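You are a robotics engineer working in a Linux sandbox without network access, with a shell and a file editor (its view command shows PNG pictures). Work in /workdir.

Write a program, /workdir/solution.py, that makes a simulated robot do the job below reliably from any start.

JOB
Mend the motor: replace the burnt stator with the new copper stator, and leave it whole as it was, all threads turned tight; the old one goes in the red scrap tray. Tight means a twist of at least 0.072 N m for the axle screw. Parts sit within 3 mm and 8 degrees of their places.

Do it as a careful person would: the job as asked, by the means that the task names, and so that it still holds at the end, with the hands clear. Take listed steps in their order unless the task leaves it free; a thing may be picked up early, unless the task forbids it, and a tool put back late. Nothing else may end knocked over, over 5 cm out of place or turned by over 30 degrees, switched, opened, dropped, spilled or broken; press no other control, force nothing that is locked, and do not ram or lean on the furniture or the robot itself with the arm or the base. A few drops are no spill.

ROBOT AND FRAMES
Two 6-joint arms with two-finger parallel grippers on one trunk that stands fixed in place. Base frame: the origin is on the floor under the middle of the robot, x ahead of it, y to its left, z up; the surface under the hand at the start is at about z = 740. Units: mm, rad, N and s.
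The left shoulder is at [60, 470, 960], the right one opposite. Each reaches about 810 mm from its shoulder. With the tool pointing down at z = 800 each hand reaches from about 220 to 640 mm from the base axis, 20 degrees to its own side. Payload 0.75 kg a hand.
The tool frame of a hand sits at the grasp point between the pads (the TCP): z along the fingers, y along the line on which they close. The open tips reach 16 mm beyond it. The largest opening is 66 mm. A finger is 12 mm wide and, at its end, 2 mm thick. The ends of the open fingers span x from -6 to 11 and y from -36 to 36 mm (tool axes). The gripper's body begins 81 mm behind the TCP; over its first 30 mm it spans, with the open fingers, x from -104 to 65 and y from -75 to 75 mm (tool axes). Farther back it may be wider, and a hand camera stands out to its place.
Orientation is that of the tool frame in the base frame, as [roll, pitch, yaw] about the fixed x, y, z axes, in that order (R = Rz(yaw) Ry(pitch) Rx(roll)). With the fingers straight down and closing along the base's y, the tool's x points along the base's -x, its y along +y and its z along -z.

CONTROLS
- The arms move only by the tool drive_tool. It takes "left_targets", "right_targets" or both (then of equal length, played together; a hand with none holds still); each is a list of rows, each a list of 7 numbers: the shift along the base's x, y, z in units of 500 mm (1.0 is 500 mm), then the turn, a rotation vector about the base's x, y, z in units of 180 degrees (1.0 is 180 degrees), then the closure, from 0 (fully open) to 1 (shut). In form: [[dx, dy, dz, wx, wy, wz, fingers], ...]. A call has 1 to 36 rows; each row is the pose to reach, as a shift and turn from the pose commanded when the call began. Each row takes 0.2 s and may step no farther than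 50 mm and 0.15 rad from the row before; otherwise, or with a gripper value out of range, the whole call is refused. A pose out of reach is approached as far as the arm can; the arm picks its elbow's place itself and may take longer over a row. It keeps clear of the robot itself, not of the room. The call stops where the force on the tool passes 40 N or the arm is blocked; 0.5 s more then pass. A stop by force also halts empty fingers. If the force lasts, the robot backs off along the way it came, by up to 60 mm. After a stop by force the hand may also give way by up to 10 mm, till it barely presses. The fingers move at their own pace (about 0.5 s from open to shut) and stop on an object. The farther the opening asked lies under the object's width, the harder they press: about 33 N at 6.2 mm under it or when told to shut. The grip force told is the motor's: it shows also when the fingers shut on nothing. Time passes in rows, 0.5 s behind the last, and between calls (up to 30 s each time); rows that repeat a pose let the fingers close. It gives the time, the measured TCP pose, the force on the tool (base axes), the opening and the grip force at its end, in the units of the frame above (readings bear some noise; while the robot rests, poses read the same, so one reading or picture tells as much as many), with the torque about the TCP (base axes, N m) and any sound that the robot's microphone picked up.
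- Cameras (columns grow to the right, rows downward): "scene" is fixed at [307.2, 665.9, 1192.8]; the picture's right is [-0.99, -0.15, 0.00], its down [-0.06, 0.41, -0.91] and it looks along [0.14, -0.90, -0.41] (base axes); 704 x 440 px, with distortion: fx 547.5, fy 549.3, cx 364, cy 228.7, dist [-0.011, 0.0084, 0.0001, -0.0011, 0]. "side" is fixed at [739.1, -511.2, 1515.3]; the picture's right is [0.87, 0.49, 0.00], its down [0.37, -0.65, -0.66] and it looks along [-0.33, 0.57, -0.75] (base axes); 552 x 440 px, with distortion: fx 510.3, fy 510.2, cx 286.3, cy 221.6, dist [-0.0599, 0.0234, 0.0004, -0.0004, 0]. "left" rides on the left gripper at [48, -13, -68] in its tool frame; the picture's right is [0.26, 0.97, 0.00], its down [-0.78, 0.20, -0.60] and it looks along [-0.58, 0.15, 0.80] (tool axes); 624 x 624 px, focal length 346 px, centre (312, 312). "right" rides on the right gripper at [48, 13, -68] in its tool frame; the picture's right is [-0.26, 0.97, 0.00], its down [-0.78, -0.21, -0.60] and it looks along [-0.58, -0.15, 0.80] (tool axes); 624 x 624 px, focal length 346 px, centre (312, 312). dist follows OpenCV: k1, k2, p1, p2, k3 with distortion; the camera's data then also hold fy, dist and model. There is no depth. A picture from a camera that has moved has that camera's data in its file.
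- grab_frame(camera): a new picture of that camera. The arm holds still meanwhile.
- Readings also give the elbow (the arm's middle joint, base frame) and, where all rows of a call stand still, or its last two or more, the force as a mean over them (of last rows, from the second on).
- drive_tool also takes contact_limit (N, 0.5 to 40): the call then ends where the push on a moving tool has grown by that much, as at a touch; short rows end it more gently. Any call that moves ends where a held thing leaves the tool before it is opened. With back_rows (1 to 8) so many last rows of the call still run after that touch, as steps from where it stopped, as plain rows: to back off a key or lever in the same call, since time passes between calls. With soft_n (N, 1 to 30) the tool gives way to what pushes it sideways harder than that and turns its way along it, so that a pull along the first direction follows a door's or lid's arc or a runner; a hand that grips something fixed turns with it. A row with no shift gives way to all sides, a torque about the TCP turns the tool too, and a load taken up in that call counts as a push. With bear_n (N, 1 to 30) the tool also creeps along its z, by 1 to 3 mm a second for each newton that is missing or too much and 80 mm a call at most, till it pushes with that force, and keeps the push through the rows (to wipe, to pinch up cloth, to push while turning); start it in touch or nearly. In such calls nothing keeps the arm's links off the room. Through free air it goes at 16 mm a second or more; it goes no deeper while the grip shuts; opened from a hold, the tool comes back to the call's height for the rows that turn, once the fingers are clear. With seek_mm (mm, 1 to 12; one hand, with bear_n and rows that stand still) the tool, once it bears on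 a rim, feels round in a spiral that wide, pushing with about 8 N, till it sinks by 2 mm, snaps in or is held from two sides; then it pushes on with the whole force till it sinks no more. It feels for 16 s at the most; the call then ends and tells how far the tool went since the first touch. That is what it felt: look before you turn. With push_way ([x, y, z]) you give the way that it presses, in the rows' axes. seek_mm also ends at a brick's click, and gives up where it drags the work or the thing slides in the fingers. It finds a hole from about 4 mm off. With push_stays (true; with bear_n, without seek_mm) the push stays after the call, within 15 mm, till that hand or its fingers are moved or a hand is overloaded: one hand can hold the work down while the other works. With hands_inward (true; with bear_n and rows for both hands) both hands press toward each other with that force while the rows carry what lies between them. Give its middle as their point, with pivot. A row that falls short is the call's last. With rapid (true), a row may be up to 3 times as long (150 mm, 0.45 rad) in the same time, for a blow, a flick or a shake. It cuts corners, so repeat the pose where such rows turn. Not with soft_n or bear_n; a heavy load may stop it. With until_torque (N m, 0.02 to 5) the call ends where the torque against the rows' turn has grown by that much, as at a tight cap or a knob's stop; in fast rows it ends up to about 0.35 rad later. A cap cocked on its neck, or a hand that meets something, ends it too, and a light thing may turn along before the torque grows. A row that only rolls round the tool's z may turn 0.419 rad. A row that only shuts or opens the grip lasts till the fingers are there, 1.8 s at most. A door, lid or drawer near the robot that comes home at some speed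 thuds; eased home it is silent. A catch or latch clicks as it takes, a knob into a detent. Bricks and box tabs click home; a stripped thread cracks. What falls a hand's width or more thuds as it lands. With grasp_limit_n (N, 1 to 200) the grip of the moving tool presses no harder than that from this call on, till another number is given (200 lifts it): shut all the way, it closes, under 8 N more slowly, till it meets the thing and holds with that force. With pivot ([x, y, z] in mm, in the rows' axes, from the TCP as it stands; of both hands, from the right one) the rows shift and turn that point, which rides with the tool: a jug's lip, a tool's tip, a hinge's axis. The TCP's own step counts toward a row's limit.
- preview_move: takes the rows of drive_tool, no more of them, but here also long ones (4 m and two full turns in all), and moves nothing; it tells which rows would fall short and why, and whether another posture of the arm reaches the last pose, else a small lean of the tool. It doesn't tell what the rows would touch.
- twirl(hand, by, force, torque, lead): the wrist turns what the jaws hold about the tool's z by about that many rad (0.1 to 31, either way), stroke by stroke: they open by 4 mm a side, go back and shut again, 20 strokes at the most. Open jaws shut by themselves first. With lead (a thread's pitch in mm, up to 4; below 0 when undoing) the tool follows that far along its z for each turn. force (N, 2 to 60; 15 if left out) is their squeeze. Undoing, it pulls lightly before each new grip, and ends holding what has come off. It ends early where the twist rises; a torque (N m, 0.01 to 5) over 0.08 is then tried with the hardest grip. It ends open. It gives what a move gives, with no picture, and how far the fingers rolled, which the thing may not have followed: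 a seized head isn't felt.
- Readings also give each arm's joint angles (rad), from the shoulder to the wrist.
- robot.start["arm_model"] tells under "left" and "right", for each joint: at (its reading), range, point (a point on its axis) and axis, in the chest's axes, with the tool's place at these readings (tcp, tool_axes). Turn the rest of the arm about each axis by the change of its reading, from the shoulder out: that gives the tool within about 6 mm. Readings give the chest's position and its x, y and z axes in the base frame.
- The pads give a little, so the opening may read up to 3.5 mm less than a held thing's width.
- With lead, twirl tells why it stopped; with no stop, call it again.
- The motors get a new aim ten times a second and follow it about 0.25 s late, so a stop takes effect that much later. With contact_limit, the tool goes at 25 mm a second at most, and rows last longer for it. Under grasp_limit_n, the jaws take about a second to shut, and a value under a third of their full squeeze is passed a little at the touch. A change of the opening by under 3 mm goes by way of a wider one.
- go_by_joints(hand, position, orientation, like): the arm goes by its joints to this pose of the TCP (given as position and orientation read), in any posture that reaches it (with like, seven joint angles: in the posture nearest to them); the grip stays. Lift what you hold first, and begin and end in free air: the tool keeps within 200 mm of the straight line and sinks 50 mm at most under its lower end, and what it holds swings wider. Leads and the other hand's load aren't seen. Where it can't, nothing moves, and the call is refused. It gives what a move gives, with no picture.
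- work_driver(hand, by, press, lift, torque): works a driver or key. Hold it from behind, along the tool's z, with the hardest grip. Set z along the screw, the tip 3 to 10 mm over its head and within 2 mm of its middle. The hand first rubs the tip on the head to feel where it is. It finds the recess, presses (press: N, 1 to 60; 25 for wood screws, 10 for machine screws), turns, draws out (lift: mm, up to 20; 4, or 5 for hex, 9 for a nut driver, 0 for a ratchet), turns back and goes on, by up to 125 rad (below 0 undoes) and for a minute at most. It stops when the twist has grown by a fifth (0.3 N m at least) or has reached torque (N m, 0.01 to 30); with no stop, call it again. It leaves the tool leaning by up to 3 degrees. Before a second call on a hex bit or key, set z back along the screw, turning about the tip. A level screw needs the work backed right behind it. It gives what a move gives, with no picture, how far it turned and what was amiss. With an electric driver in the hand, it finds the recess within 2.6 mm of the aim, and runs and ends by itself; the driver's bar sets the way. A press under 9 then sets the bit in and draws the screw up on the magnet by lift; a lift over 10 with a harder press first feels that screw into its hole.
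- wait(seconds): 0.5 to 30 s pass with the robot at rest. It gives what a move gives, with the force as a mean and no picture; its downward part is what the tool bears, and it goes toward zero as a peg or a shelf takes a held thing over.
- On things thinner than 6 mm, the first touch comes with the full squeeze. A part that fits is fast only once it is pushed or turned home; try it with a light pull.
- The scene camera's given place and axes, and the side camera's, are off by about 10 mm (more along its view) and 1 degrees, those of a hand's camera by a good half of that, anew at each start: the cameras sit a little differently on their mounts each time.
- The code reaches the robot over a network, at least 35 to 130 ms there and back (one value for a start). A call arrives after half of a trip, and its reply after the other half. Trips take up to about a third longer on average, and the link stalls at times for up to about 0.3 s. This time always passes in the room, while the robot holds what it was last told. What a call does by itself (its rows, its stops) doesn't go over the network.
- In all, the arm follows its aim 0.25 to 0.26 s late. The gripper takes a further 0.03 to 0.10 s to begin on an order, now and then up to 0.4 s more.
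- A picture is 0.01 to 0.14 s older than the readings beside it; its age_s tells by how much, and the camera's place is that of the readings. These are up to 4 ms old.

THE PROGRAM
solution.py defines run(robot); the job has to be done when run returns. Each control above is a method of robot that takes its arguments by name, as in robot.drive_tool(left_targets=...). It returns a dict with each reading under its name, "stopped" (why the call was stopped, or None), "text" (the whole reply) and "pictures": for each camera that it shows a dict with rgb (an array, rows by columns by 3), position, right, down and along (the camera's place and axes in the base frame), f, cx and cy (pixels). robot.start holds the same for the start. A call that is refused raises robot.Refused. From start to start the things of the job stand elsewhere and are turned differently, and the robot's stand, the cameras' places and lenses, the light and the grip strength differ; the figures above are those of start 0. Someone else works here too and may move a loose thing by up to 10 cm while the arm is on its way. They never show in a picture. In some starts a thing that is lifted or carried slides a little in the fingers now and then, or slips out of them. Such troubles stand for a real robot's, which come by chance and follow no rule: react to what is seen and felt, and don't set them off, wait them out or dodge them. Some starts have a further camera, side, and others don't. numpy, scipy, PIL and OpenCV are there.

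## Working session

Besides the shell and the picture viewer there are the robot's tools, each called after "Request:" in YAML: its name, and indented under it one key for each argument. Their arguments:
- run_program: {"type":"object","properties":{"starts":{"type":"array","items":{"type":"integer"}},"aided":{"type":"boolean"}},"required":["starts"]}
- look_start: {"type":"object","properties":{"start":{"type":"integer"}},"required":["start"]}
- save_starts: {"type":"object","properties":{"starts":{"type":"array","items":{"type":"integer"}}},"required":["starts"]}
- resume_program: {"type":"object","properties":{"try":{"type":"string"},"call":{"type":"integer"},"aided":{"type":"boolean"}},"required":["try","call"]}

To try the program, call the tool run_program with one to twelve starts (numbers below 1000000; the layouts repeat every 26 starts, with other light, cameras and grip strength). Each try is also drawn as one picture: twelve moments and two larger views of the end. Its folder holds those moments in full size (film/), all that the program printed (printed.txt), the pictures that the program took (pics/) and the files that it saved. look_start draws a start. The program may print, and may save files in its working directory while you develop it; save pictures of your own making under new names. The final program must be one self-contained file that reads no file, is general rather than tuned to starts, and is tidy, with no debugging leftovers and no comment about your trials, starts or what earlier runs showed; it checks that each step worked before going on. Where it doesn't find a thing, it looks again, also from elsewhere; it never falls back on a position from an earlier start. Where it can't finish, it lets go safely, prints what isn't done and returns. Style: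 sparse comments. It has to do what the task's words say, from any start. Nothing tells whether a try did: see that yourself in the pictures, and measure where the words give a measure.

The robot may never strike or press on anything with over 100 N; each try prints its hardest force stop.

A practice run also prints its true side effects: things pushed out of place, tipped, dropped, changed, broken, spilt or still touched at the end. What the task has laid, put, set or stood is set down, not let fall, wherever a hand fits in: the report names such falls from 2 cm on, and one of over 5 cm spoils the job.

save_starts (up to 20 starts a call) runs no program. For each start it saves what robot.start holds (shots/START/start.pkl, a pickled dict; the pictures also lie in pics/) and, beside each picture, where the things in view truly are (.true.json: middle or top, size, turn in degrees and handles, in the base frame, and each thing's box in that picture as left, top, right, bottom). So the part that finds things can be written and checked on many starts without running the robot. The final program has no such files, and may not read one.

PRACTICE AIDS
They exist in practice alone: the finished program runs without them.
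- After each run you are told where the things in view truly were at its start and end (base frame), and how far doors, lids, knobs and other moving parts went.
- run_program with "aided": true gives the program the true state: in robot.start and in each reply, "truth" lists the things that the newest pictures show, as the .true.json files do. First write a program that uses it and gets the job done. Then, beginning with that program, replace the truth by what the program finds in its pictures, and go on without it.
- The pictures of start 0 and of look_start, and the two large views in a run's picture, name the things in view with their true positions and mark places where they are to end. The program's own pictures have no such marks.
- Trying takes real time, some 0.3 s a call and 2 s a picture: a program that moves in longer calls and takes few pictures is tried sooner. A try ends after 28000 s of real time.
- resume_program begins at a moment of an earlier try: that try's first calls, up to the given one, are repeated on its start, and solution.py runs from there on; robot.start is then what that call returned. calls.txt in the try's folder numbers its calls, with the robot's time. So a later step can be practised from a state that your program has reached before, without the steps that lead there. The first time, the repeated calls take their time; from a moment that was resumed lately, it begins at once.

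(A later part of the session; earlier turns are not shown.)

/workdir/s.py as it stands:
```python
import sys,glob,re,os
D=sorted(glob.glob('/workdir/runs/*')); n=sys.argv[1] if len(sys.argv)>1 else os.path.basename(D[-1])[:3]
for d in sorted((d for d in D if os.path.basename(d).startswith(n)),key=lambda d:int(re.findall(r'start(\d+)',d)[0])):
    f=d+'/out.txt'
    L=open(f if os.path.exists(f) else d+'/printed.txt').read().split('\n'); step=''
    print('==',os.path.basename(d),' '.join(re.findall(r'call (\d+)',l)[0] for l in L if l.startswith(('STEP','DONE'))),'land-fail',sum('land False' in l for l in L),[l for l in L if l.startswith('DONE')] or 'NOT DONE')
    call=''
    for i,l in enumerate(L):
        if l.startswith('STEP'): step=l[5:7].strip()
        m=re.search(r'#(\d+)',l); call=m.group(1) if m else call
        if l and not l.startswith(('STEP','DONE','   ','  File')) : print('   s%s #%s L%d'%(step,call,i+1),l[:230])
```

Request:
run_program:
  starts: [222,223,224,225,226,227,228,229]
  aided: true

```text
start 222: the program ran to its end; ended at 592 s after 423 calls; force stops 0; side effects: none; picture: runs/066_start222/film.png
truly, at the start (base frame, mm): copper stator middle [483.0, 187.0, 749.0], turned 150.0 degrees; ball bearing middle [465.0, -100.0, 798.0], turned -90.0 degrees; rotor bell middle [465.0, -100.0, 792.0], turned -90.0 degrees; brass cup washer middle [465.0, -100.0, 812.0], turned -90.0 degrees; axle screw middle [465.0, -100.0, 811.0], turned -90.0 degrees; burnt stator middle [465.0, -100.0, 784.0], turned -90.0 degrees; scrap top [358.0, 172.0, 744.0], turned -95.0 degrees; red scrap tray middle [358.0, 172.0, 756.0], turned -95.0 degrees; stator holder middle [480.0, 115.0, 749.0], turned -90.0 degrees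; yellow screwdriver middle [392.0, -376.0, 824.0], turned -82.0 degrees; screwdriver holder middle [389.0, -356.0, 768.0], turned -82.0 degrees; motor leaflet middle [666.0, -51.0, 873.0], turned -94.0 degrees
truly, at the end (base frame, mm): copper stator middle [465.0, -100.0, 784.0], turned 60.0 degrees; ball bearing middle [465.0, -100.0, 798.0], turned -90.0 degrees; rotor bell middle [466.0, -100.0, 792.0], turned -90.0 degrees; brass cup washer middle [465.0, -100.0, 812.0], turned 65.0 degrees; axle screw middle [465.0, -100.0, 811.0], turned 10.0 degrees; burnt stator middle [365.0, 175.0, 752.0], turned -62.0 degrees; scrap top [358.0, 172.0, 744.0], turned -95.0 degrees; yellow screwdriver middle [392.0, -376.0, 824.0], turned -82.0 degrees; screwdriver holder middle [389.0, -356.0, 768.0], turned -82.0 degrees; red scrap tray middle [358.0, 172.0, 756.0], turned -95.0 degrees; stator holder middle [480.0, 115.0, 749.0], turned -90.0 degrees

start 223: the program ran to its end; ended at 577 s after 397 calls; force stops 0; side effects: none; picture: runs/066_start223/film.png
truly, at the start (base frame, mm): copper stator middle [355.0, 87.0, 749.0], turned 31.0 degrees; ball bearing middle [465.0, -50.0, 798.0], turned -90.0 degrees; rotor bell middle [465.0, -50.0, 792.0], turned -90.0 degrees; brass cup washer middle [465.0, -50.0, 812.0], turned -90.0 degrees; axle screw middle [465.0, -50.0, 811.0], turned -90.0 degrees; burnt stator middle [465.0, -50.0, 784.0], turned -90.0 degrees; scrap top [324.0, 247.0, 744.0], turned -113.0 degrees; yellow screwdriver middle [546.0, -246.0, 824.0], turned -95.0 degrees; red scrap tray middle [324.0, 247.0, 756.0], turned -113.0 degrees; screwdriver holder middle [547.0, -226.0, 768.0], turned -95.0 degrees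; stator holder middle [480.0, 165.0, 749.0], turned -90.0 degrees; motor leaflet middle [737.0, 10.0, 873.0], turned -97.0 degrees
truly, at the end (base frame, mm): copper stator middle [465.0, -50.0, 784.0], turned 30.0 degrees; ball bearing middle [465.0, -50.0, 798.0], turned -89.0 degrees; rotor bell middle [465.0, -49.0, 792.0], turned -90.0 degrees; brass cup washer middle [465.0, -50.0, 812.0], turned 82.0 degrees; axle screw middle [465.0, -50.0, 811.0], turned 6.0 degrees; burnt stator middle [327.0, 250.0, 752.0], turned -70.0 degrees; scrap top [325.0, 247.0, 744.0], turned -113.0 degrees; red scrap tray middle [325.0, 247.0, 756.0], turned -113.0 degrees; yellow screwdriver middle [546.0, -246.0, 824.0], turned -95.0 degrees; screwdriver holder middle [547.0, -226.0, 768.0], turned -95.0 degrees; stator holder middle [480.0, 165.0, 749.0], turned -90.0 degrees

start 224: the program ran to its end; ended at 492 s after 343 calls; force stops 0; side effects: none; picture: runs/066_start224/film.png
truly, at the start (base frame, mm): copper stator middle [366.0, -80.0, 755.0], turned 167.0 degrees; ball bearing middle [465.0, -200.0, 798.0], turned -90.0 degrees; rotor bell middle [465.0, -200.0, 792.0], turned -90.0 degrees; brass cup washer middle [465.0, -200.0, 812.0], turned -90.0 degrees; axle screw middle [465.0, -200.0, 811.0], turned -90.0 degrees; burnt stator middle [465.0, -200.0, 784.0], turned -90.0 degrees; scrap top [342.0, 69.0, 744.0], turned -110.0 degrees; red scrap tray middle [342.0, 69.0, 756.0], turned -110.0 degrees; stator holder middle [414.0, -70.0, 749.0], turned -100.0 degrees; yellow screwdriver middle [531.0, -433.0, 824.0], turned -71.0 degrees; screwdriver holder middle [525.0, -414.0, 768.0], turned -71.0 degrees
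truly, at the end (base frame, mm): copper stator middle [465.0, -200.0, 784.0], turned -179.0 degrees; ball bearing middle [465.0, -200.0, 798.0], turned -60.0 degrees; rotor bell middle [465.0, -200.0, 792.0], turned -90.0 degrees; brass cup washer middle [465.0, -200.0, 812.0], turned -90.0 degrees; axle screw middle [465.0, -200.0, 811.0], turned 7.0 degrees; burnt stator middle [337.0, 61.0, 752.0], turned -89.0 degrees; scrap top [342.0, 69.0, 744.0], turned -110.0 degrees; yellow screwdriver middle [531.0, -433.0, 824.0], turned -71.0 degrees; screwdriver holder middle [525.0, -414.0, 768.0], turned -71.0 degrees; red scrap tray middle [342.0, 69.0, 756.0], turned -110.0 degrees

start 225: the program ran to its end; ended at 711 s after 502 calls; force stops 0; side effects: none; picture: runs/066_start225/film.png
truly, at the start (base frame, mm): copper stator middle [590.0, -57.0, 749.0], turned 78.0 degrees; ball bearing middle [465.0, -100.0, 798.0], turned -90.0 degrees; rotor bell middle [465.0, -100.0, 792.0], turned -90.0 degrees; brass cup washer middle [465.0, -100.0, 812.0], turned -90.0 degrees; axle screw middle [465.0, -100.0, 811.0], turned -90.0 degrees; burnt stator middle [465.0, -100.0, 784.0], turned -90.0 degrees; scrap top [334.0, -69.0, 744.0], turned 64.0 degrees; yellow screwdriver middle [573.0, -308.0, 824.0], turned -63.0 degrees; stator holder middle [480.0, 115.0, 749.0], turned -90.0 degrees; red scrap tray middle [334.0, -69.0, 756.0], turned 64.0 degrees; screwdriver holder middle [564.0, -290.0, 768.0], turned -63.0 degrees; motor leaflet middle [756.0, -179.0, 873.0], turned -87.0 degrees
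truly, at the end (base frame, mm): copper stator middle [465.0, -100.0, 784.0], turned 90.0 degrees; ball bearing middle [465.0, -100.0, 798.0], turned -26.0 degrees; rotor bell middle [466.0, -100.0, 792.0], turned -90.0 degrees; brass cup washer middle [465.0, -100.0, 812.0], turned -86.0 degrees; axle screw middle [465.0, -100.0, 811.0], turned 37.0 degrees; burnt stator middle [337.0, -67.0, 752.0], turned -91.0 degrees; scrap top [334.0, -69.0, 744.0], turned 64.0 degrees; yellow screwdriver middle [573.0, -308.0, 824.0], turned -63.0 degrees; screwdriver holder middle [564.0, -290.0, 768.0], turned -63.0 degrees; red scrap tray middle [334.0, -69.0, 756.0], turned 64.0 degrees; stator holder middle [480.0, 115.0, 749.0], turned -90.0 degrees

start 226: the program ran to its end; ended at 492 s after 349 calls; force stops 0; side effects: none; picture: runs/066_start226/film.png
truly, at the start (base frame, mm): copper stator middle [451.0, -152.0, 754.0], turned 6.0 degrees; ball bearing middle [515.0, -200.0, 798.0], turned -90.0 degrees; rotor bell middle [515.0, -200.0, 792.0], turned -90.0 degrees; brass cup washer middle [515.0, -200.0, 812.0], turned -90.0 degrees; axle screw middle [515.0, -200.0, 811.0], turned -90.0 degrees; burnt stator middle [515.0, -200.0, 784.0], turned -90.0 degrees; scrap top [390.0, 112.0, 744.0], turned -96.0 degrees; yellow screwdriver middle [414.0, -449.0, 824.0], turned -52.0 degrees; red scrap tray middle [390.0, 112.0, 756.0], turned -96.0 degrees; stator holder middle [530.0, 15.0, 749.0], turned -90.0 degrees; screwdriver holder middle [401.0, -434.0, 768.0], turned -52.0 degrees; motor leaflet middle [717.0, -217.0, 873.0], turned -86.0 degrees
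truly, at the end (base frame, mm): copper stator middle [515.0, -200.0, 784.0], turned 1.0 degrees; ball bearing middle [515.0, -200.0, 798.0], turned -90.0 degrees; rotor bell middle [515.0, -200.0, 792.0], turned -90.0 degrees; brass cup washer middle [515.0, -200.0, 812.0], turned -90.0 degrees; axle screw middle [515.0, -200.0, 811.0], turned 6.0 degrees; burnt stator middle [391.0, 89.0, 752.0], turned -59.0 degrees; scrap top [390.0, 112.0, 744.0], turned -96.0 degrees; yellow screwdriver middle [414.0, -449.0, 824.0], turned -52.0 degrees; screwdriver holder middle [401.0, -434.0, 768.0], turned -52.0 degrees; red scrap tray middle [390.0, 112.0, 756.0], turned -96.0 degrees

start 227: the program ran to its end; ended at 614 s after 412 calls; force stops 0; side effects: none; picture: runs/066_start227/film.png
truly, at the start (base frame, mm): copper stator middle [549.0, -135.0, 749.0], turned 111.0 degrees; ball bearing middle [465.0, -100.0, 798.0], turned -90.0 degrees; rotor bell middle [465.0, -100.0, 792.0], turned -90.0 degrees; brass cup washer middle [465.0, -100.0, 812.0], turned -90.0 degrees; axle screw middle [465.0, -100.0, 811.0], turned -90.0 degrees; burnt stator middle [465.0, -100.0, 784.0], turned -90.0 degrees; scrap top [351.0, 99.0, 744.0], turned -78.0 degrees; red scrap tray middle [351.0, 99.0, 756.0], turned -78.0 degrees; yellow screwdriver middle [480.0, -301.0, 824.0], turned -75.0 degrees; stator holder middle [480.0, 115.0, 749.0], turned -90.0 degrees; screwdriver holder middle [475.0, -281.0, 768.0], turned -75.0 degrees
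truly, at the end (base frame, mm): copper stator middle [465.0, -100.0, 784.0], turned 121.0 degrees; ball bearing middle [465.0, -100.0, 798.0], turned -89.0 degrees; rotor bell middle [465.0, -100.0, 792.0], turned -91.0 degrees; brass cup washer middle [465.0, -100.0, 812.0], turned -136.0 degrees; axle screw middle [465.0, -100.0, 811.0], turned -94.0 degrees; burnt stator middle [356.0, 83.0, 752.0], turned -57.0 degrees; scrap top [351.0, 99.0, 744.0], turned -78.0 degrees; yellow screwdriver middle [480.0, -301.0, 824.0], turned -75.0 degrees; screwdriver holder middle [475.0, -281.0, 768.0], turned -75.0 degrees; red scrap tray middle [351.0, 99.0, 756.0], turned -78.0 degrees; stator holder middle [480.0, 115.0, 749.0], turned -90.0 degrees

start 228: the program ran to its end; ended at 555 s after 386 calls; force stops 0; side effects: none; picture: runs/066_start228/film.png
truly, at the start (base frame, mm): copper stator middle [370.0, -54.0, 757.0], turned -50.0 degrees; ball bearing middle [465.0, -200.0, 798.0], turned -90.0 degrees; rotor bell middle [465.0, -200.0, 792.0], turned -90.0 degrees; brass cup washer middle [465.0, -200.0, 812.0], turned -90.0 degrees; axle screw middle [465.0, -200.0, 811.0], turned -90.0 degrees; burnt stator middle [465.0, -200.0, 784.0], turned -90.0 degrees; scrap top [369.0, 118.0, 744.0], turned -72.0 degrees; yellow screwdriver middle [517.0, -445.0, 824.0], turned -50.0 degrees; red scrap tray middle [369.0, 118.0, 756.0], turned -72.0 degrees; screwdriver holder middle [504.0, -430.0, 768.0], turned -50.0 degrees; stator holder middle [381.0, -92.0, 749.0], turned -56.0 degrees; motor leaflet middle [692.0, -116.0, 873.0], turned -86.0 degrees
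truly, at the end (base frame, mm): copper stator middle [465.0, -200.0, 784.0], turned -60.0 degrees; ball bearing middle [465.0, -200.0, 798.0], turned -105.0 degrees; rotor bell middle [361.0, -285.0, 756.0], turned 48.0 degrees; brass cup washer middle [359.0, -337.0, 744.0], turned -140.0 degrees; axle screw middle [360.0, -336.0, 750.0], turned -36.0 degrees; burnt stator middle [377.0, 106.0, 752.0], turned -58.0 degrees; scrap top [369.0, 118.0, 744.0], turned -72.0 degrees; yellow screwdriver middle [517.0, -445.0, 824.0], turned -50.0 degrees; screwdriver holder middle [504.0, -430.0, 768.0], turned -50.0 degrees; stator holder middle [381.0, -92.0, 749.0], turned -56.0 degrees; motor leaflet middle [692.0, -116.0, 873.0], turned -86.0 degrees; red scrap tray middle [369.0, 118.0, 756.0], turned -72.0 degrees

start 229: the program ran to its end; ended at 451 s after 322 calls; force stops 0; side effects: none; picture: runs/066_start229/film.png
truly, at the start (base frame, mm): copper stator middle [519.0, -136.0, 749.0], turned 5.0 degrees; ball bearing middle [415.0, -50.0, 798.0], turned -90.0 degrees; rotor bell middle [415.0, -50.0, 792.0], turned -90.0 degrees; brass cup washer middle [415.0, -50.0, 812.0], turned -90.0 degrees; axle screw middle [415.0, -50.0, 811.0], turned -90.0 degrees; burnt stator middle [415.0, -50.0, 784.0], turned -90.0 degrees; scrap top [318.0, 128.0, 744.0], turned -94.0 degrees; yellow screwdriver middle [410.0, -348.0, 824.0], turned -120.0 degrees; red scrap tray middle [318.0, 128.0, 756.0], turned -94.0 degrees; stator holder middle [430.0, 165.0, 749.0], turned -90.0 degrees; screwdriver holder middle [420.0, -331.0, 768.0], turned -120.0 degrees; motor leaflet middle [708.0, 44.0, 873.0], turned -76.0 degrees
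truly, at the end (base frame, mm): copper stator middle [415.0, -50.0, 784.0], turned 0.0 degrees; ball bearing middle [415.0, -50.0, 798.0], turned -78.0 degrees; rotor bell middle [415.0, -50.0, 792.0], turned -90.0 degrees; brass cup washer middle [415.0, -50.0, 812.0], turned -90.0 degrees; axle screw middle [415.0, -50.0, 811.0], turned 16.0 degrees; burnt stator middle [315.0, 111.0, 752.0], turned -95.0 degrees; scrap top [318.0, 128.0, 744.0], turned -94.0 degrees; yellow screwdriver middle [410.0, -348.0, 824.0], turned -120.0 degrees; screwdriver holder middle [420.0, -331.0, 768.0], turned -120.0 degrees; red scrap tray middle [318.0, 128.0, 756.0], turned -94.0 degrees; stator holder middle [430.0, 165.0, 749.0], turned -90.0 degrees
```

```bash
cd /workdir && python3 s.py 066; awk '/STEP 8/,0' runs/066_start228/out.txt | cut -c1-200 | head -150
```

```text
== 066_start222 0 34 37 103 126 153 197 262 290 333 419 423 land-fail 1 ['DONE call 423, 592 s, real 918 s, cpu 47 s, 219 MB']
   s6 #205 L175 the copper stator is not where it was; trying again
   s6 #205 L176   HUNT copper stator [ 15.66 289.11   6.56]
== 066_start223 0 34 37 107 128 150 195 249 276 306 392 397 land-fail 0 ['DONE call 397, 577 s, real 839 s, cpu 46 s, 220 MB']
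== 066_start224 0 34 37 92 114 137 160 191 220 269 339 343 land-fail 0 ['DONE call 343, 492 s, real 767 s, cpu 45 s, 224 MB']
== 066_start225 0 34 37 95 117 142 164 218 258 284 498 502 land-fail 0 ['DONE call 502, 711 s, real 1016 s, cpu 52 s, 214 MB']
   s7 #222 L207 the bearing is not where it was; trying again
   s7 #222 L208   HUNT bearing [-102.67 -100.34   -0.09]
   s9 #352 L339   #352 499s drive_tool {} stopped in row 7 (right hand): the held thing left the tool; the commanded pose is now the measured one []
   s9 #360 L345 the washer doesn't hold the screw over the axle; trying again
   s9 #360 L346   HUNT washer [ 0.  0. 67.]
   s9 #400 L372   #400 565s drive_tool {} stopped in row 15 (right hand): the held thing left the tool; the commanded pose is now the measured one []
   s9 #409 L378 the washer doesn't hold the screw over the axle; trying again
   s9 #409 L379   HUNT washer [-1.21  0.71 67.  ]
   s9 #442 L398   #442 624s drive_tool {} stopped in row 14 (right hand): the held thing left the tool; the commanded pose is now the measured one []
   s9 #451 L404 the washer doesn't hold the screw over the axle; trying again
   s9 #451 L405   HUNT washer [-1.18  0.54 67.  ]
   s9 #484 L424   #484 683s drive_tool {} stopped in row 14 (right hand): the held thing left the tool; the commanded pose is now the measured one []
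== 066_start226 0 34 37 94 117 144 167 197 225 267 345 349 land-fail 1 ['DONE call 349, 492 s, real 751 s, cpu 43 s, 220 MB']
== 066_start227 0 34 37 138 164 188 216 249 280 311 408 412 land-fail 2 ['DONE call 412, 614 s, real 868 s, cpu 48 s, 216 MB']
   s2 #69 L58   #69 118s drive_tool {} stopped in row 6 (right hand): the held thing left the tool; the commanded pose is now the measured one []
== 066_start228 0 34 37 96 268 288 310 344 368 land-fail 0 NOT DONE
   s2 #47 L43   #47 75s drive_tool {} stopped in row 15 (right hand): the held thing left the tool; the commanded pose is now the measured one []
   s3 #110 L104   #110 179s drive_tool {} stopped in row 5 (right hand): the held thing left the tool; the commanded pose is now the measured one []
   s3 #110 L105 the rotor bell slipped out of the fingers; trying again
   s3 #110 L106   HUNT rotor bell [-115.22   -3.18  113.15]
   s3 #137 L138 the rotor bell is not where it was; trying again
   s3 #137 L139   HUNT rotor bell [-102.31  -85.32   25.02]
   s3 #172 L189 can't find the rotor bell; trying again
   s3 #172 L190   HUNT rotor bell [-102.31  -85.32   25.02]
   s3 #209 L231 can't find the rotor bell; trying again
   s3 #209 L232   HUNT rotor bell [-102.31  -85.32   25.02]
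   s3 #244 L270 can't find the rotor bell; trying again
   s3 #244 L271   HUNT rotor bell [-102.31  -85.32   25.02]
   s8 #371 L412 the rotor bell is not where it was; trying again
   s8 #371 L413   HUNT rotor bell [-108.67  -80.76    7.48]
   s8 #386 L434 the rotor bell is not where it was; trying again
   s8 #386 L435 Traceback (most recent call last):
   s8 #386 L445 RuntimeError: too many troubles
== 066_start229 0 34 37 89 113 134 156 188 220 245 317 322 land-fail 0 ['DONE call 322, 451 s, real 720 s, cpu 42 s, 221 MB']
STEP 8 put on the rotor bell: call 368, 527 s, real 806 s
    grasp right rotor bell [0.15 0.   0.  ]
    grasp left rotor bell [inf  0.  0.]
    grasp right rotor bell [0.15 0.   0.  ]
    #370 travel right 1 [-106.  -80.   50.] yaw 17 lean 0 miss [2. 2. 3.]
      #371 fit rotor bell NONE [-108.67  -80.76    7.48] TRUE [-104.  -85.    6.] y48 t180 (0)
the rotor bell is not where it was; trying again
  HUNT rotor bell [-108.67  -80.76    7.48]
    #375 travel right 1 [-134.  -97.  120.] yaw 32 lean 0 miss [1. 1. 4.]
      #376 fit rotor bell NONE [166.49 -73.95  58.  ] TRUE [-104.  -85.    6.] y48 t180 (0)
      #376 fit rotor bell NONE [142.87 -76.6   68.  ] TRUE [-104.  -85.    6.] y48 t180 (0)
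      #376 fit rotor bell NONE [119.26 -79.25  78.  ] TRUE [-104.  -85.    6.] y48 t180 (0)
      #376 fit rotor bell NONE [239.69 -65.73  27.  ] TRUE [-104.  -85.    6.] y48 t180 (0)
      #376 fit rotor bell NONE [-109.78  -87.28   27.  ] TRUE [-104.  -85.    6.] y48 t180 (0)
    #377 travel right 1 [-185. -129.  170.] yaw 32 lean 0 miss [0. 1. 5.]
      #378 fit rotor bell NONE [169.78 -73.46  58.  ] TRUE [-104.  -85.    6.] y48 t180 (0)
      #378 fit rotor bell NONE [149.31 -77.11  68.  ] TRUE [-104.  -85.    6.] y48 t180 (0)
      #378 fit rotor bell NONE [128.84 -80.77  78.  ] TRUE [-104.  -85.    6.] y48 t180 (0)
      #378 fit rotor bell NONE [302.06  79.06  27.  ] TRUE [-104.  -85.    6.] y48 t180 (0)
      #378 fit rotor bell NONE [233.24 -62.12  27.  ] TRUE [-104.  -85.    6.] y48 t180 (0)
    #379 travel right 1 [-103. -110.  170.] yaw 101 lean 0 miss [-1.  1.  2.]
      #380 fit rotor bell m0.37 s0.51 n56 [-103.97  -91.05   18.88] d [-0.25 -1.56 -8.12] [-11.6   1.5] y18.2 TRUE [-104.  -85.    6.] y48 t180 (0)
    #381 travel right 1 [-138. -111.   84.] yaw 30 lean 0 miss [1. 1. 2.]
      #382 fit rotor bell NONE [-103.97  -91.05   18.88] TRUE [-104.  -85.    6.] y48 t180 (0)
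    #383 travel right 1 [-138.  -69.   84.] yaw -33 lean 0 miss [0. 1. 2.]
      #384 fit rotor bell NONE [-103.97  -91.05   18.88] TRUE [-104.  -85.    6.] y48 t180 (0)
    #385 travel right 1 [-102. -131.   84.] yaw 93 lean 0 miss [ 3. -0.  2.]
      #386 fit rotor bell NONE [-103.97  -91.05   18.88] TRUE [-104.  -85.    6.] y48 t180 (0)
the rotor bell is not where it was; trying again
Traceback (most recent call last):
  File "solution.py", line 1819, in run
    job.attempt(*step)
    ~~~~~~~~~~~^^^^^^^
  File "solution.py", line 1683, in attempt
    self.recover()
    ~~~~~~~~~~~~^^
  File "solution.py", line 1802, in _rec
    if TROUBLES[0] > MAX_TROUBLES: raise RuntimeError('too many troubles')
                                   ^^^^^^^^^^^^^^^^^^^^^^^^^^^^^^^^^^^^^^^
RuntimeError: too many troubles
```

View /workdir/runs/066_start228/film.png

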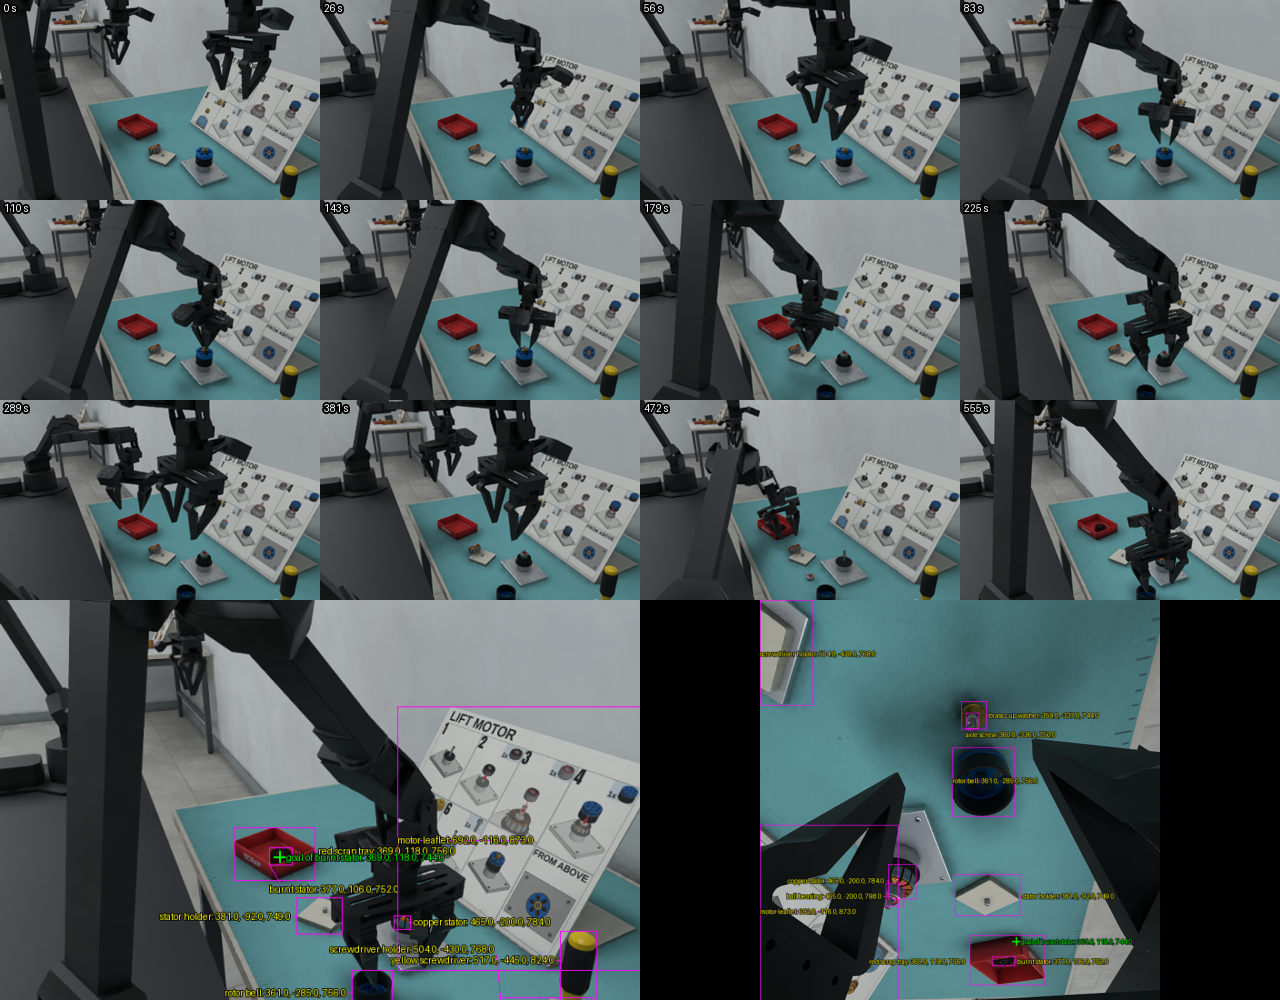

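```bash
cd /workdir && sed -n 84,140p runs/066_start228/out.txt | cut -c1-200; echo; awk '/STEP 9/,0' runs/066_start225/out.txt | cut -c1-200 | grep -v "shift\|land " | head -150
```

```text
      shift [-0.1   0.19 -0.  ]
      #93 fit screw m0.77 s0.50 n16 [ 0.2  -0.11 75.62] d [ 0.2  -0.11  0.32] [-0.1  0. ] y-0.0 
    #93 screw 4.32 TRUE [ 0.  0. 66.] y34 t0 (0) TRUE [ 0.  0. 62.] y-90 t0 (0)
      land True 1 at [-0.84 -1.19 86.6 ] miss [-0.58 -0.19 -0.42] [-0.1  0.1  0. ] sag [  0. -20.  -8.   1.   1.   0.]
    pinch True 2 w 7.8 [-0.93 -1.76 85.99] [-0.3, 0.5, 2.7] grip 33.2 TRUE [ 0.  0. 42.] y-90 t0 (0)
    twist True -2.90 of -2.90 [-0.77 -0.56 85.95] w 7.8 F [1.8, 0.8, -0.8] T [0.13, -0.12, -0.03]
STEP 3 take off the rotor bell: call 96, 158 s, real 238 s
    grasp right rotor bell [0.   0.52 0.  ]
    #99 travel right 2 [  3.   1. 101.] yaw 30 lean 0 miss [ 0. -1. -1.]
      shift [ 0.48 -0.17  0.  ]
      #100 fit rotor bell m0.93 s0.96 n101 [ 0.26 -0.04 57.9 ] d [ 0.26 -0.04 -0.1 ] [-0.2  0.9] y-0.3 TRUE [ 0.  0. 42.] y-90 t0 (0)
      land True 1 at [ 2.87  1.45 79.9 ] miss [0.16 0.22 0.08] [0.1 0.  0. ] sag [  0. -20.  -8.   0.   1.   1.]
      shift [-0.06  0.15  0.  ]
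      #102 fit rotor bell m0.94 s0.96 n101 [ 0.24 -0.12 58.14] d [-0.03 -0.08  0.23] [-0.2  0.9] y-0.3 TRUE [ 0.  0. 42.] y-90 t0 (0)
      land True 1 at [ 2.85  1.37 56.14] miss [0.85 0.49 0.23] [-0.  -0.2  0.1] sag [ -0. -20.  -8.   1.   2.   1.]
      shift [-0.2  -0.32  0.  ]
      #104 fit rotor bell m0.90 s0.94 n94 [ 0.25  0.15 58.25] d [0.01 0.26 0.11] [-0.1  0.9] y-0.2 TRUE [ 0.  0. 42.] y-90 t0 (0)
    #105 gripped [ 3.87  1.82 55.58] w 48.1
    lifted [ 3.08  0.54 98.11] w 48.1 held [ 3.96  0.   -2.68]
    spot right 0.58 [-116.   -4.  -10.]
  #110 179s drive_tool {} stopped in row 5 (right hand): the held thing left the tool; the commanded pose is now the measured one []
the rotor bell slipped out of the fingers; trying again
  HUNT rotor bell [-115.22   -3.18  113.15]
    #117 travel right 4 [-137.  -23.  120.] yaw 42 lean 0 miss [ 1.  0. -1.]
      #119 fit rotor bell NONE [-109.16  -83.13   27.  ] TRUE [-104.  -85.    6.] y48 t180 (0)
    #120 travel right 1 [-182.  -64.  170.] yaw 42 lean 0 miss [ 3. -0.  6.]
      #121 fit rotor bell NONE [295.91  61.24  27.  ] TRUE [-104.  -85.    6.] y48 t180 (0)
      #121 fit rotor bell NONE [-109.84  -86.08   27.  ] TRUE [-104.  -85.    6.] y48 t180 (0)
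    #122 travel right 1 [-104.  -31.  170.] yaw 111 lean 0 miss [-1. -0.  2.]
      #123 fit rotor bell NONE [-102.62  -84.6    58.  ] TRUE [-104.  -85.    6.] y48 t180 (0)
      #123 fit rotor bell NONE [-103.34  -84.49   27.  ] TRUE [-104.  -85.    6.] y48 t180 (0)
    #124 travel right 1 [-142.   10.  170.] yaw -26 lean 0 miss [-0.  0.  1.]
    #126 travel right 1 [-165. -191.  257.] yaw -33 lean 0 miss [-2. -1.  6.]
      #127 fit rotor bell NONE [-120.26  -94.86   58.  ] TRUE [-104.  -85.    6.] y48 t180 (0)
      #127 fit rotor bell NONE [-123.25  -96.87   68.  ] TRUE [-104.  -85.    6.] y48 t180 (0)
      #127 fit rotor bell NONE [-126.24  -98.89   78.  ] TRUE [-104.  -85.    6.] y48 t180 (0)
      #127 fit rotor bell NONE [-110.98  -88.61   27.  ] TRUE [-104.  -85.    6.] y48 t180 (0)
    #128 travel right 1 [-167. -121.  257.] yaw 2 lean 0 miss [-2.  0.  1.]
      #129 fit rotor bell NONE [169.39 -73.2   58.  ] TRUE [-104.  -85.    6.] y48 t180 (0)
      #129 fit rotor bell NONE [-122.97  -88.89   58.  ] TRUE [-104.  -85.    6.] y48 t180 (0)
      #129 fit rotor bell NONE [155.58 -74.48  68.  ] TRUE [-104.  -85.    6.] y48 t180 (0)
      #129 fit rotor bell NONE [-126.46  -89.62   68.  ] TRUE [-104.  -85.    6.] y48 t180 (0)
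      #129 fit rotor bell NONE [141.78 -75.76  78.  ] TRUE [-104.  -85.    6.] y48 t180 (0)
      #129 fit rotor bell NONE [-129.94  -90.34   78.  ] TRUE [-104.  -85.    6.] y48 t180 (0)
      #129 fit rotor bell NONE [212.19 -69.24  27.  ] TRUE [-104.  -85.    6.] y48 t180 (0)
      #129 fit rotor bell NONE [-112.17  -86.65   27.  ] TRUE [-104.  -85.    6.] y48 t180 (0)
    #130 travel right 1 [ -27. -117.  257.] yaw -16 lean 0 miss [-2. -1. -0.]
      #131 fit rotor bell m0.60 s0.51 n38 [-102.31  -85.32   25.02] d [-5.    2.11 -1.98] [-20.6 -11.6] y16.2 TRUE [-104.  -85.    6.] y48 t180 (0)
    #132 travel right 1 [-137. -106.   90.] yaw 31 lean 0 miss [1. 0. 2.]
      #133 fit rotor bell NONE [-102.31  -85.32   25.02] TRUE [-104.  -85.    6.] y48 t180 (0)
    #134 travel right 1 [-136.  -64.   90.] yaw -32 lean 0 miss [-0. -0.  2.]
      #135 fit rotor bell NONE [-102.31  -85.32   25.02] TRUE [-104.  -85.    6.] y48 t180 (0)
    #136 travel right 1 [ -99. -125.   90.] yaw 94 lean 0 miss [0. 1. 2.]
      #137 fit rotor bell NONE [-102.31  -85.32   25.02] TRUE [-104.  -85.    6.] y48 t180 (0)
the rotor bell is not where it was; trying again
  HUNT rotor bell [-102.31  -85.32   25.02]
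    #141 travel right 1 [-128. -101.  120.] yaw 31 lean 0 miss [1. 1. 1.]

STEP 9 turn the screw tight: call 284, 389 s, real 636 s
    #288 travel right 3 [ 0.  0. 99.] yaw 42 lean 0 miss [-0.  1.  2.]
    #295 travel right 3 [ 0.  0. 99.] yaw -152 lean 0 miss [1. 1. 2.]
    #298 STANCE 0.86 0.53 15 TRUE [ 0.  0. 66.] y63 t0 (0) TRUE [ 1.  0. 62.] y-87 t0 (0)
    #302 travel right 3 [ 0.  0. 99.] yaw -152 lean 0 miss [-1.  0. -0.]
      #305 fit screw m0.87 s0.81 n26 [-0.01  0.04 76.5 ] d [-0.01  0.04  1.2 ] [0. 0.] y0.0 
    #305 screw 5.20 TRUE [ 0.  0. 66.] y63 t0 (0) TRUE [ 1.  0. 62.] y-87 t0 (0)
    pinch True 6 w 8.0 [-0.81 -0.01 86.37] [1.2, 2.5, 5.4] grip 31.5 TRUE [ 1.  0. 42.] y-90 t0 (0)
    twist True 2.59 of 2.60 [-0.71 -0.11 85.77] w 8.0 F [-0.6, 0.2, -4.3] T [0.17, -0.09, -0.06]
      #315 fit screw m0.79 s0.78 n25 [ 0.02  0.01 75.73] d [0.02 0.01 0.43] [-0.   0.1] y-0.0 
    #315 screw 4.43 TRUE [ 0.  0. 65.] y109 t0 (0) TRUE [ 1.  0. 62.] y-87 t0 (0)
    likeness 0.511
    pinch True 1 w 7.9 [-0.6   0.08 86.98] [1.6, 2.3, 0.4] grip 32.2 TRUE [ 1.  0. 42.] y-90 t0 (0)
    twist True 2.59 of 2.60 [-0.4  -0.12 86.38] w 7.9 F [1.9, 2.5, 0.1] T [0.01, 0.03, -0.01]
      #320 fit screw m0.92 s0.81 n26 [ 0.03  0.06 74.82] d [ 0.03  0.06 -0.48] [-0.   0.1] y-0.0 
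    #320 screw 3.52 TRUE [ 0.  0. 64.] y153 t0 (0) TRUE [ 1.  0. 62.] y-87 t0 (0)
    likeness 0.549
    pinch True 1 w 7.6 [-0.82 -0.14 86.68] [5.5, 5.1, -0.9] grip 32.4 TRUE [ 1.  0. 42.] y-90 t0 (0)
    twist True 2.59 of 2.60 [-0.62 -0.24 86.18] w 7.6 F [3.2, 3.3, -0.7] T [0.05, -0.16, 0.04]
      #325 fit screw m0.83 s0.91 n29 [-0.11  0.16 73.7 ] d [-0.11  0.16 -1.6 ] [0.  0.1] y0.0 
    #325 screw 2.40 TRUE [ 0.  0. 63.] y-162 t0 (0) TRUE [ 1.  0. 62.] y-87 t0 (0)
    likeness 0.409
    pinch True 1 w 8.0 [-2.34 -0.46 85.76] [-3.7, -4.1, 0.0] grip 31.8 TRUE [ 1.  0. 42.] y-90 t0 (0)
    twist True 2.59 of 2.60 [-1.03 -1.17 85.17] w 8.0 F [9.3, 8.3, 1.6] T [0.0, 0.19, -0.01]
      #330 fit screw m0.77 s0.81 n26 [-0.3   0.05 72.73] d [-0.3   0.05 -2.57] [-0. -0.] y0.0 
    #330 screw 1.43 TRUE [ 0.  0. 63.] y-118 t0 (0) TRUE [ 1.  0. 62.] y-87 t0 (0)
    likeness 0.349
    pinch True 1 w 7.9 [-2.33 -1.05 84.46] [6.2, 6.6, -0.3] grip 32.2 TRUE [ 1.  0. 42.] y-90 t0 (0)
    twist True 2.59 of 2.60 [-0.92 -1.96 84.26] w 7.9 F [1.3, 0.0, 0.4] T [0.07, -0.18, 0.03]
      #335 fit screw m0.90 s0.94 n30 [-0.19  0.25 72.27] d [-0.19  0.25 -3.03] [0. 0.] y0.0 
    #335 screw 0.97 TRUE [ 0.  0. 62.] y-72 t0 (0) TRUE [ 0.  0. 62.] y-86 t0 (0)
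    likeness 0.364
    pinch True 2 w 7.8 [-2.14 -0.38 84.79] [-0.9, -0.3, 5.5] grip 31.9 TRUE [ 1.  0. 42.] y-90 t0 (0)
    twist True 2.59 of 2.60 [-0.94 -1.39 84.68] w 7.7 F [5.8, 4.3, -2.0] T [0.05, -0.18, 0.06]
      #341 fit screw m0.95 s1.00 n32 [-0.38  0.12 71.19] d [-0.38  0.12 -4.11] [ 0.  -0.1] y-0.0 
    #341 screw -0.11 TRUE [ 0.  0. 61.] y-28 t0 (0) TRUE [ 0.  0. 62.] y-86 t0 (0)
    likeness 0.382
    pinch True 5 w 7.9 [-1.78 -0.41 84.76] [-2.5, -1.2, 6.0] grip 32.3 TRUE [ 1.  0. 42.] y-90 t0 (0)
    twist True 2.59 of 2.60 [-1.09 -1.71 84.55] w 7.8 F [-2.3, -1.3, -1.6] T [-0.03, -0.03, 0.06]
      #350 fit screw m0.95 s0.91 n29 [-0.32 -0.08 71.04] d [-0.32 -0.08 -4.26] [-0.  -0.1] y0.0 
    #350 screw -0.26 TRUE [ 0.  0. 61.] y45 t0 (0) TRUE [ 0.  0. 62.] y-86 t0 (0)
    likeness 0.513
    pinch True 1 w 7.2 [-2.31 -0.67 85.05] [3.2, 3.1, 0.1] grip 32.0 TRUE [ 1.  0. 42.] y-90 t0 (0)
  #352 499s drive_tool {} stopped in row 7 (right hand): the held thing left the tool; the commanded pose is now the measured one []
    twist False -0.76 of -0.54 [-1.3   2.42 87.37] w 0.0 F [6.5, 4.3, 0.5] T [-0.09, 0.15, -0.01]
    #357 travel right 4 [ 0.  0. 99.] yaw 87 lean 0 miss [-1.  0.  0.]
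      #360 fit screw NONE [ 0.   0.  75.3] 
    #360 screw 99.00 TRUE [ 0.  0. 61.] y39 t0 (0) TRUE [ 0.  0. 62.] y-86 t0 (0)
the washer doesn't hold the screw over the axle; trying again
  HUNT washer [ 0.  0. 67.]
    #364 travel right 1 [-22. -20. 120.] yaw 42 lean 0 miss [ 0. -0. -1.]
      #366 fit washer m0.93 s0.84 n48 [-0.91  0.19 67.07] d [0.65 0.16 0.07] [-1.1 -2.2] y0.0 TRUE [ 0.  0. 62.] y-86 t0 (0)
      #366 fit washer m0.89 s0.77 n48 [-2.81 -1.42 69.55] d [ 4.34  1.67 -7.45] [ 12.4 -10.6] y-1.2 TRUE [ 0.  0. 62.] y-86 t0 (0)
    #367 travel right 1 [-30. -27. 132.] yaw 42 lean 0 miss [ 1.  1. -1.]
      #368 fit washer m0.90 s0.79 n45 [-1.05  0.44 66.96] d [-0.14  0.25 -0.11] [-1.7 -2.5] y0.0 TRUE [ 0.  0. 62.] y-86 t0 (0)
    #369 travel right 1 [-38.  14. 132.] yaw -21 lean 0 miss [-0.  0.  0.]
      #370 fit washer m0.82 s0.85 n50 [-0.81  0.45 66.28] d [ 0.1   0.26 -0.79] [-0.9 -4. ] y0.0 TRUE [ 0.  0. 62.] y-86 t0 (0)
    #373 travel right 2 [ 0.  0. 99.] yaw 42 lean 0 miss [ 1. -1. -0.]
    #380 travel right 3 [ 0.  0. 99.] yaw -152 lean 0 miss [-1. -1. -0.]
    #383 STANCE 0.97 0.51 15 TRUE [ 0.  0. 61.] y39 t0 (0) TRUE [ 0.  0. 62.] y-86 t0 (0)
    #387 travel right 3 [ 0.  0. 99.] yaw -152 lean 0 miss [-0.  1. -0.]
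      #390 fit screw m0.93 s0.69 n22 [-0.18  0.22 71.08] d [-0.18  0.22 -4.22] [0. 0.] y0.0 
    #390 screw -0.22 TRUE [ 0.  0. 61.] y39 t0 (0) TRUE [ 0.  0. 62.] y-86 t0 (0)
    pinch True 3 w 7.5 [-0.7   0.31 84.17] [-2.2, -1.4, 4.1] grip 32.0 TRUE [ 1.  0. 42.] y-90 t0 (0)
    twist True 2.58 of 2.60 [-0.81 -1.09 84.45] w 7.2 F [-4.8, -5.4, -3.7] T [0.04, -0.03, 0.07]
      #397 fit screw m0.93 s0.69 n22 [-0.15  0.04 71.21] d [-0.15  0.04 -4.09] [ 0. -0.] y-0.0 
    #397 screw -0.09 TRUE [ 0.  0. 61.] y38 t0 (0) TRUE [ 0.  0. 62.] y-86 t0 (0)
    likeness 0.872
    pinch True 2 w 7.7 [-1.22 -0.56 84.56] [-1.3, -2.2, 3.5] grip 32.8 TRUE [ 1.  0. 42.] y-90 t0 (0)
  #400 565s drive_tool {} stopped in row 15 (right hand): the held thing left the tool; the commanded pose is now the measured one []
    twist False 2.10 of 2.60 [-6.12  4.86 85.07] w 0.0 F [-2.7, -2.1, -0.9] T [0.03, -0.08, 0.02]
    #406 travel right 5 [ 0.  0. 99.] yaw -152 lean 0 miss [ 1. -0.  3.]
      #409 fit screw NONE [ 0.   0.  75.3] 
    #409 screw 99.00 TRUE [ 0.  0. 61.] y37 t0 (0) TRUE [ 0.  0. 62.] y-86 t0 (0)
the washer doesn't hold the screw over the axle; trying again
  HUNT washer [-1.21  0.71 67.  ]
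    #413 travel right 1 [-23. -20. 120.] yaw 42 lean 0 miss [2. 0. 0.]
      #415 fit washer m0.90 s0.79 n45 [-1.1   0.56 66.43] d [ 0.91  0.43 -0.57] [-1.  -2.5] y0.0 TRUE [ 0.  0. 62.] y-86 t0 (0)
      #415 fit washer m0.88 s0.79 n49 [-2.78 -0.97 68.68] d [ 4.66  1.96 -8.32] [ 12.6 -10.1] y-1.1 TRUE [ 0.  0. 62.] y-86 t0 (0)
    #416 travel right 1 [-32. -28. 134.] yaw 42 lean 0 miss [ 2. -0. -0.]
      #417 fit washer m0.90 s0.68 n43 [-1.23 -0.41 65.94] d [ 1.55  0.56 -2.74] [ 10.6 -11.6] y-1.1 TRUE [ 0.  0. 62.] y-86 t0 (0)
    #418 travel right 1 [-40.  13. 134.] yaw -21 lean 0 miss [-2. -1. -0.]
      #419 fit washer m0.84 s0.85 n50 [-1.11  0.5  66.88] d [ 1.67  1.47 -1.8 ] [-0.3 -3.7] y0.0 TRUE [ 0.  0. 62.] y-86 t0 (0)
    #422 travel right 2 [ 0.  0. 99.] yaw 42 lean 0 miss [-0.  0.  1.]
    #429 travel right 3 [ 0.  0. 99.] yaw -152 lean 0 miss [-0. -1.  1.]
    #432 STANCE 0.96 0.47 -165 TRUE [ 0.  0. 61.] y37 t0 (0) TRUE [ 0.  0. 62.] y-86 t0 (0)
    #436 travel right 3 [ 0.  0. 99.] yaw -152 lean 0 miss [ 0. -1.  0.]
      #439 fit screw m0.93 s0.62 n20 [-0.18  0.28 71.06] d [-0.18  0.28 -4.24] [0. 0.] y0.0 
    #439 screw -0.24 TRUE [ 0.  0. 61.] y37 t0 (0) TRUE [ 0.  0. 62.] y-86 t0 (0)
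    pinch True 2 w 7.4 [-1.92 -0.83 84.97] [-2.6, -1.9, 4.4] grip 31.5 TRUE [ 1.  0. 42.] y-90 t0 (0)
  #442 624s drive_tool {} stopped in row 14 (right hand): the held thing left the tool; the commanded pose is now the measured one []
    twist False 1.44 of 2.60 [-7.74  3.1  85.65] w 0.0 F [-5.1, -5.1, -0.9] T [0.16, -0.16, 0.02]
    #448 travel right 5 [ 0.  0. 99.] yaw -152 lean 0 miss [-1. -1. -0.]
      #451 fit screw NONE [ 0.   0.  75.3] 
    #451 screw 99.00 TRUE [ 0.  0. 61.] y37 t0 (0) TRUE [ 0.  0. 62.] y-86 t0 (0)
the washer doesn't hold the screw over the axle; trying again
  HUNT washer [-1.18  0.54 67.  ]
    #455 travel right 1 [-23. -20. 120.] yaw 42 lean 0 miss [ 1. -1. -1.]
      #457 fit washer m0.92 s0.84 n47 [-0.72  0.68 67.05] d [0.65 0.34 0.05] [-0.8 -2. ] y0.0 TRUE [ 0.  0. 62.] y-86 t0 (0)
      #457 fit washer m0.82 s0.79 n49 [-2.09 -0.68 68.5 ] d [ 4.93  2.13 -8.5 ] [ 13.6 -10.7] y-1.3 TRUE [ 0.  0. 62.] y-86 t0 (0)
    #458 travel right 1 [-30. -26. 132.] yaw 42 lean 0 miss [ 1.  2. -0.]
      #459 fit washer m0.87 s0.76 n48 [ 4.13  3.06 58.92] d [ 4.85  2.37 -8.13] [ 9.8 -9.2] y-0.8 TRUE [ 0.  0. 62.] y-86 t0 (0)
    #460 travel right 1 [-38.  15. 132.] yaw -21 lean 0 miss [-0. -0. -0.]
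      #461 fit washer m0.80 s0.84 n51 [-0.51  0.94 66.25] d [ 0.21  0.25 -0.8 ] [-1.7 -4.1] y0.1 TRUE [ 0.  0. 62.] y-86 t0 (0)
    #464 travel right 2 [ 0.  0. 99.] yaw 42 lean 0 miss [-0.  1.  0.]
    #471 travel right 3 [ 0.  0. 99.] yaw -152 lean 0 miss [ 1.  0. -0.]
    #474 STANCE 0.95 0.48 15 TRUE [ 0.  0. 61.] y37 t0 (0) TRUE [ 0.  0. 62.] y-86 t0 (0)
    #478 travel right 3 [ 0.  0. 99.] yaw -152 lean 0 miss [-0.  0.  0.]
      #481 fit screw m0.94 s0.62 n20 [-0.19  0.14 70.86] d [-0.19  0.14 -4.44] [0. 0.] y0.0 
    #481 screw -0.44 TRUE [ 0.  0. 61.] y37 t0 (0) TRUE [ 0.  0. 62.] y-86 t0 (0)
    pinch True 2 w 7.1 [-1.14 -0.51 85.37] [-0.5, -1.2, 3.8] grip 32.1 TRUE [ 1.  0. 42.] y-90 t0 (0)
  #484 683s drive_tool {} stopped in row 14 (right hand): the held thing left the tool; the commanded pose is now the measured one []
    twist False 1.52 of 2.60 [-7.05  3.52 85.35] w 0.4 F [-5.7, -5.8, -0.3] T [0.12, -0.14, 0.03]
    #489 travel right 4 [ 0.  0. 99.] yaw -43 lean 0 miss [-0. -0.  1.]
      #492 fit screw m0.94 s0.69 n22 [-0.22  0.09 71.1 ] d [-0.22  0.09 -4.2 ] [0. 0.] y0.0 
    #492 screw -0.20 TRUE [ 0.  0. 61.] y38 t0 (0) TRUE [ 0.  0. 62.] y-86 t0 (0)
    likeness 0.945
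    pinch True 2 w 7.3 [-1.88 -0.61 84.46] [-2.5, -0.7, 3.6] grip 31.9 TRUE [ 1.  0. 42.] y-90 t0 (0)
    twist True -0.54 of -0.54 [-0.26  1.28 85.58] w 7.3 F [-0.5, -1.6, -2.3] T [0.2, -0.13, -0.03]
      #498 fit screw m0.96 s0.72 n23 [-0.28 -0.04 71.25] d [-0.28 -0.04 -4.05] [ 0.  -0.1] y-0.0 
    #498 screw -0.05 TRUE [ 0.  0. 61.] y37 t0 (0) TRUE [ 0.  0. 62.] y-86 t0 (0)
    likeness 0.917
STEP 10 withdraw: call 498, 700 s, real 1008 s
    #502 travel right 1 [-167. -301.  271.] yaw -0 lean 0 miss [-1.  1.  4.]
DONE call 502, 711 s, real 1016 s, cpu 52 s, 214 MB
```

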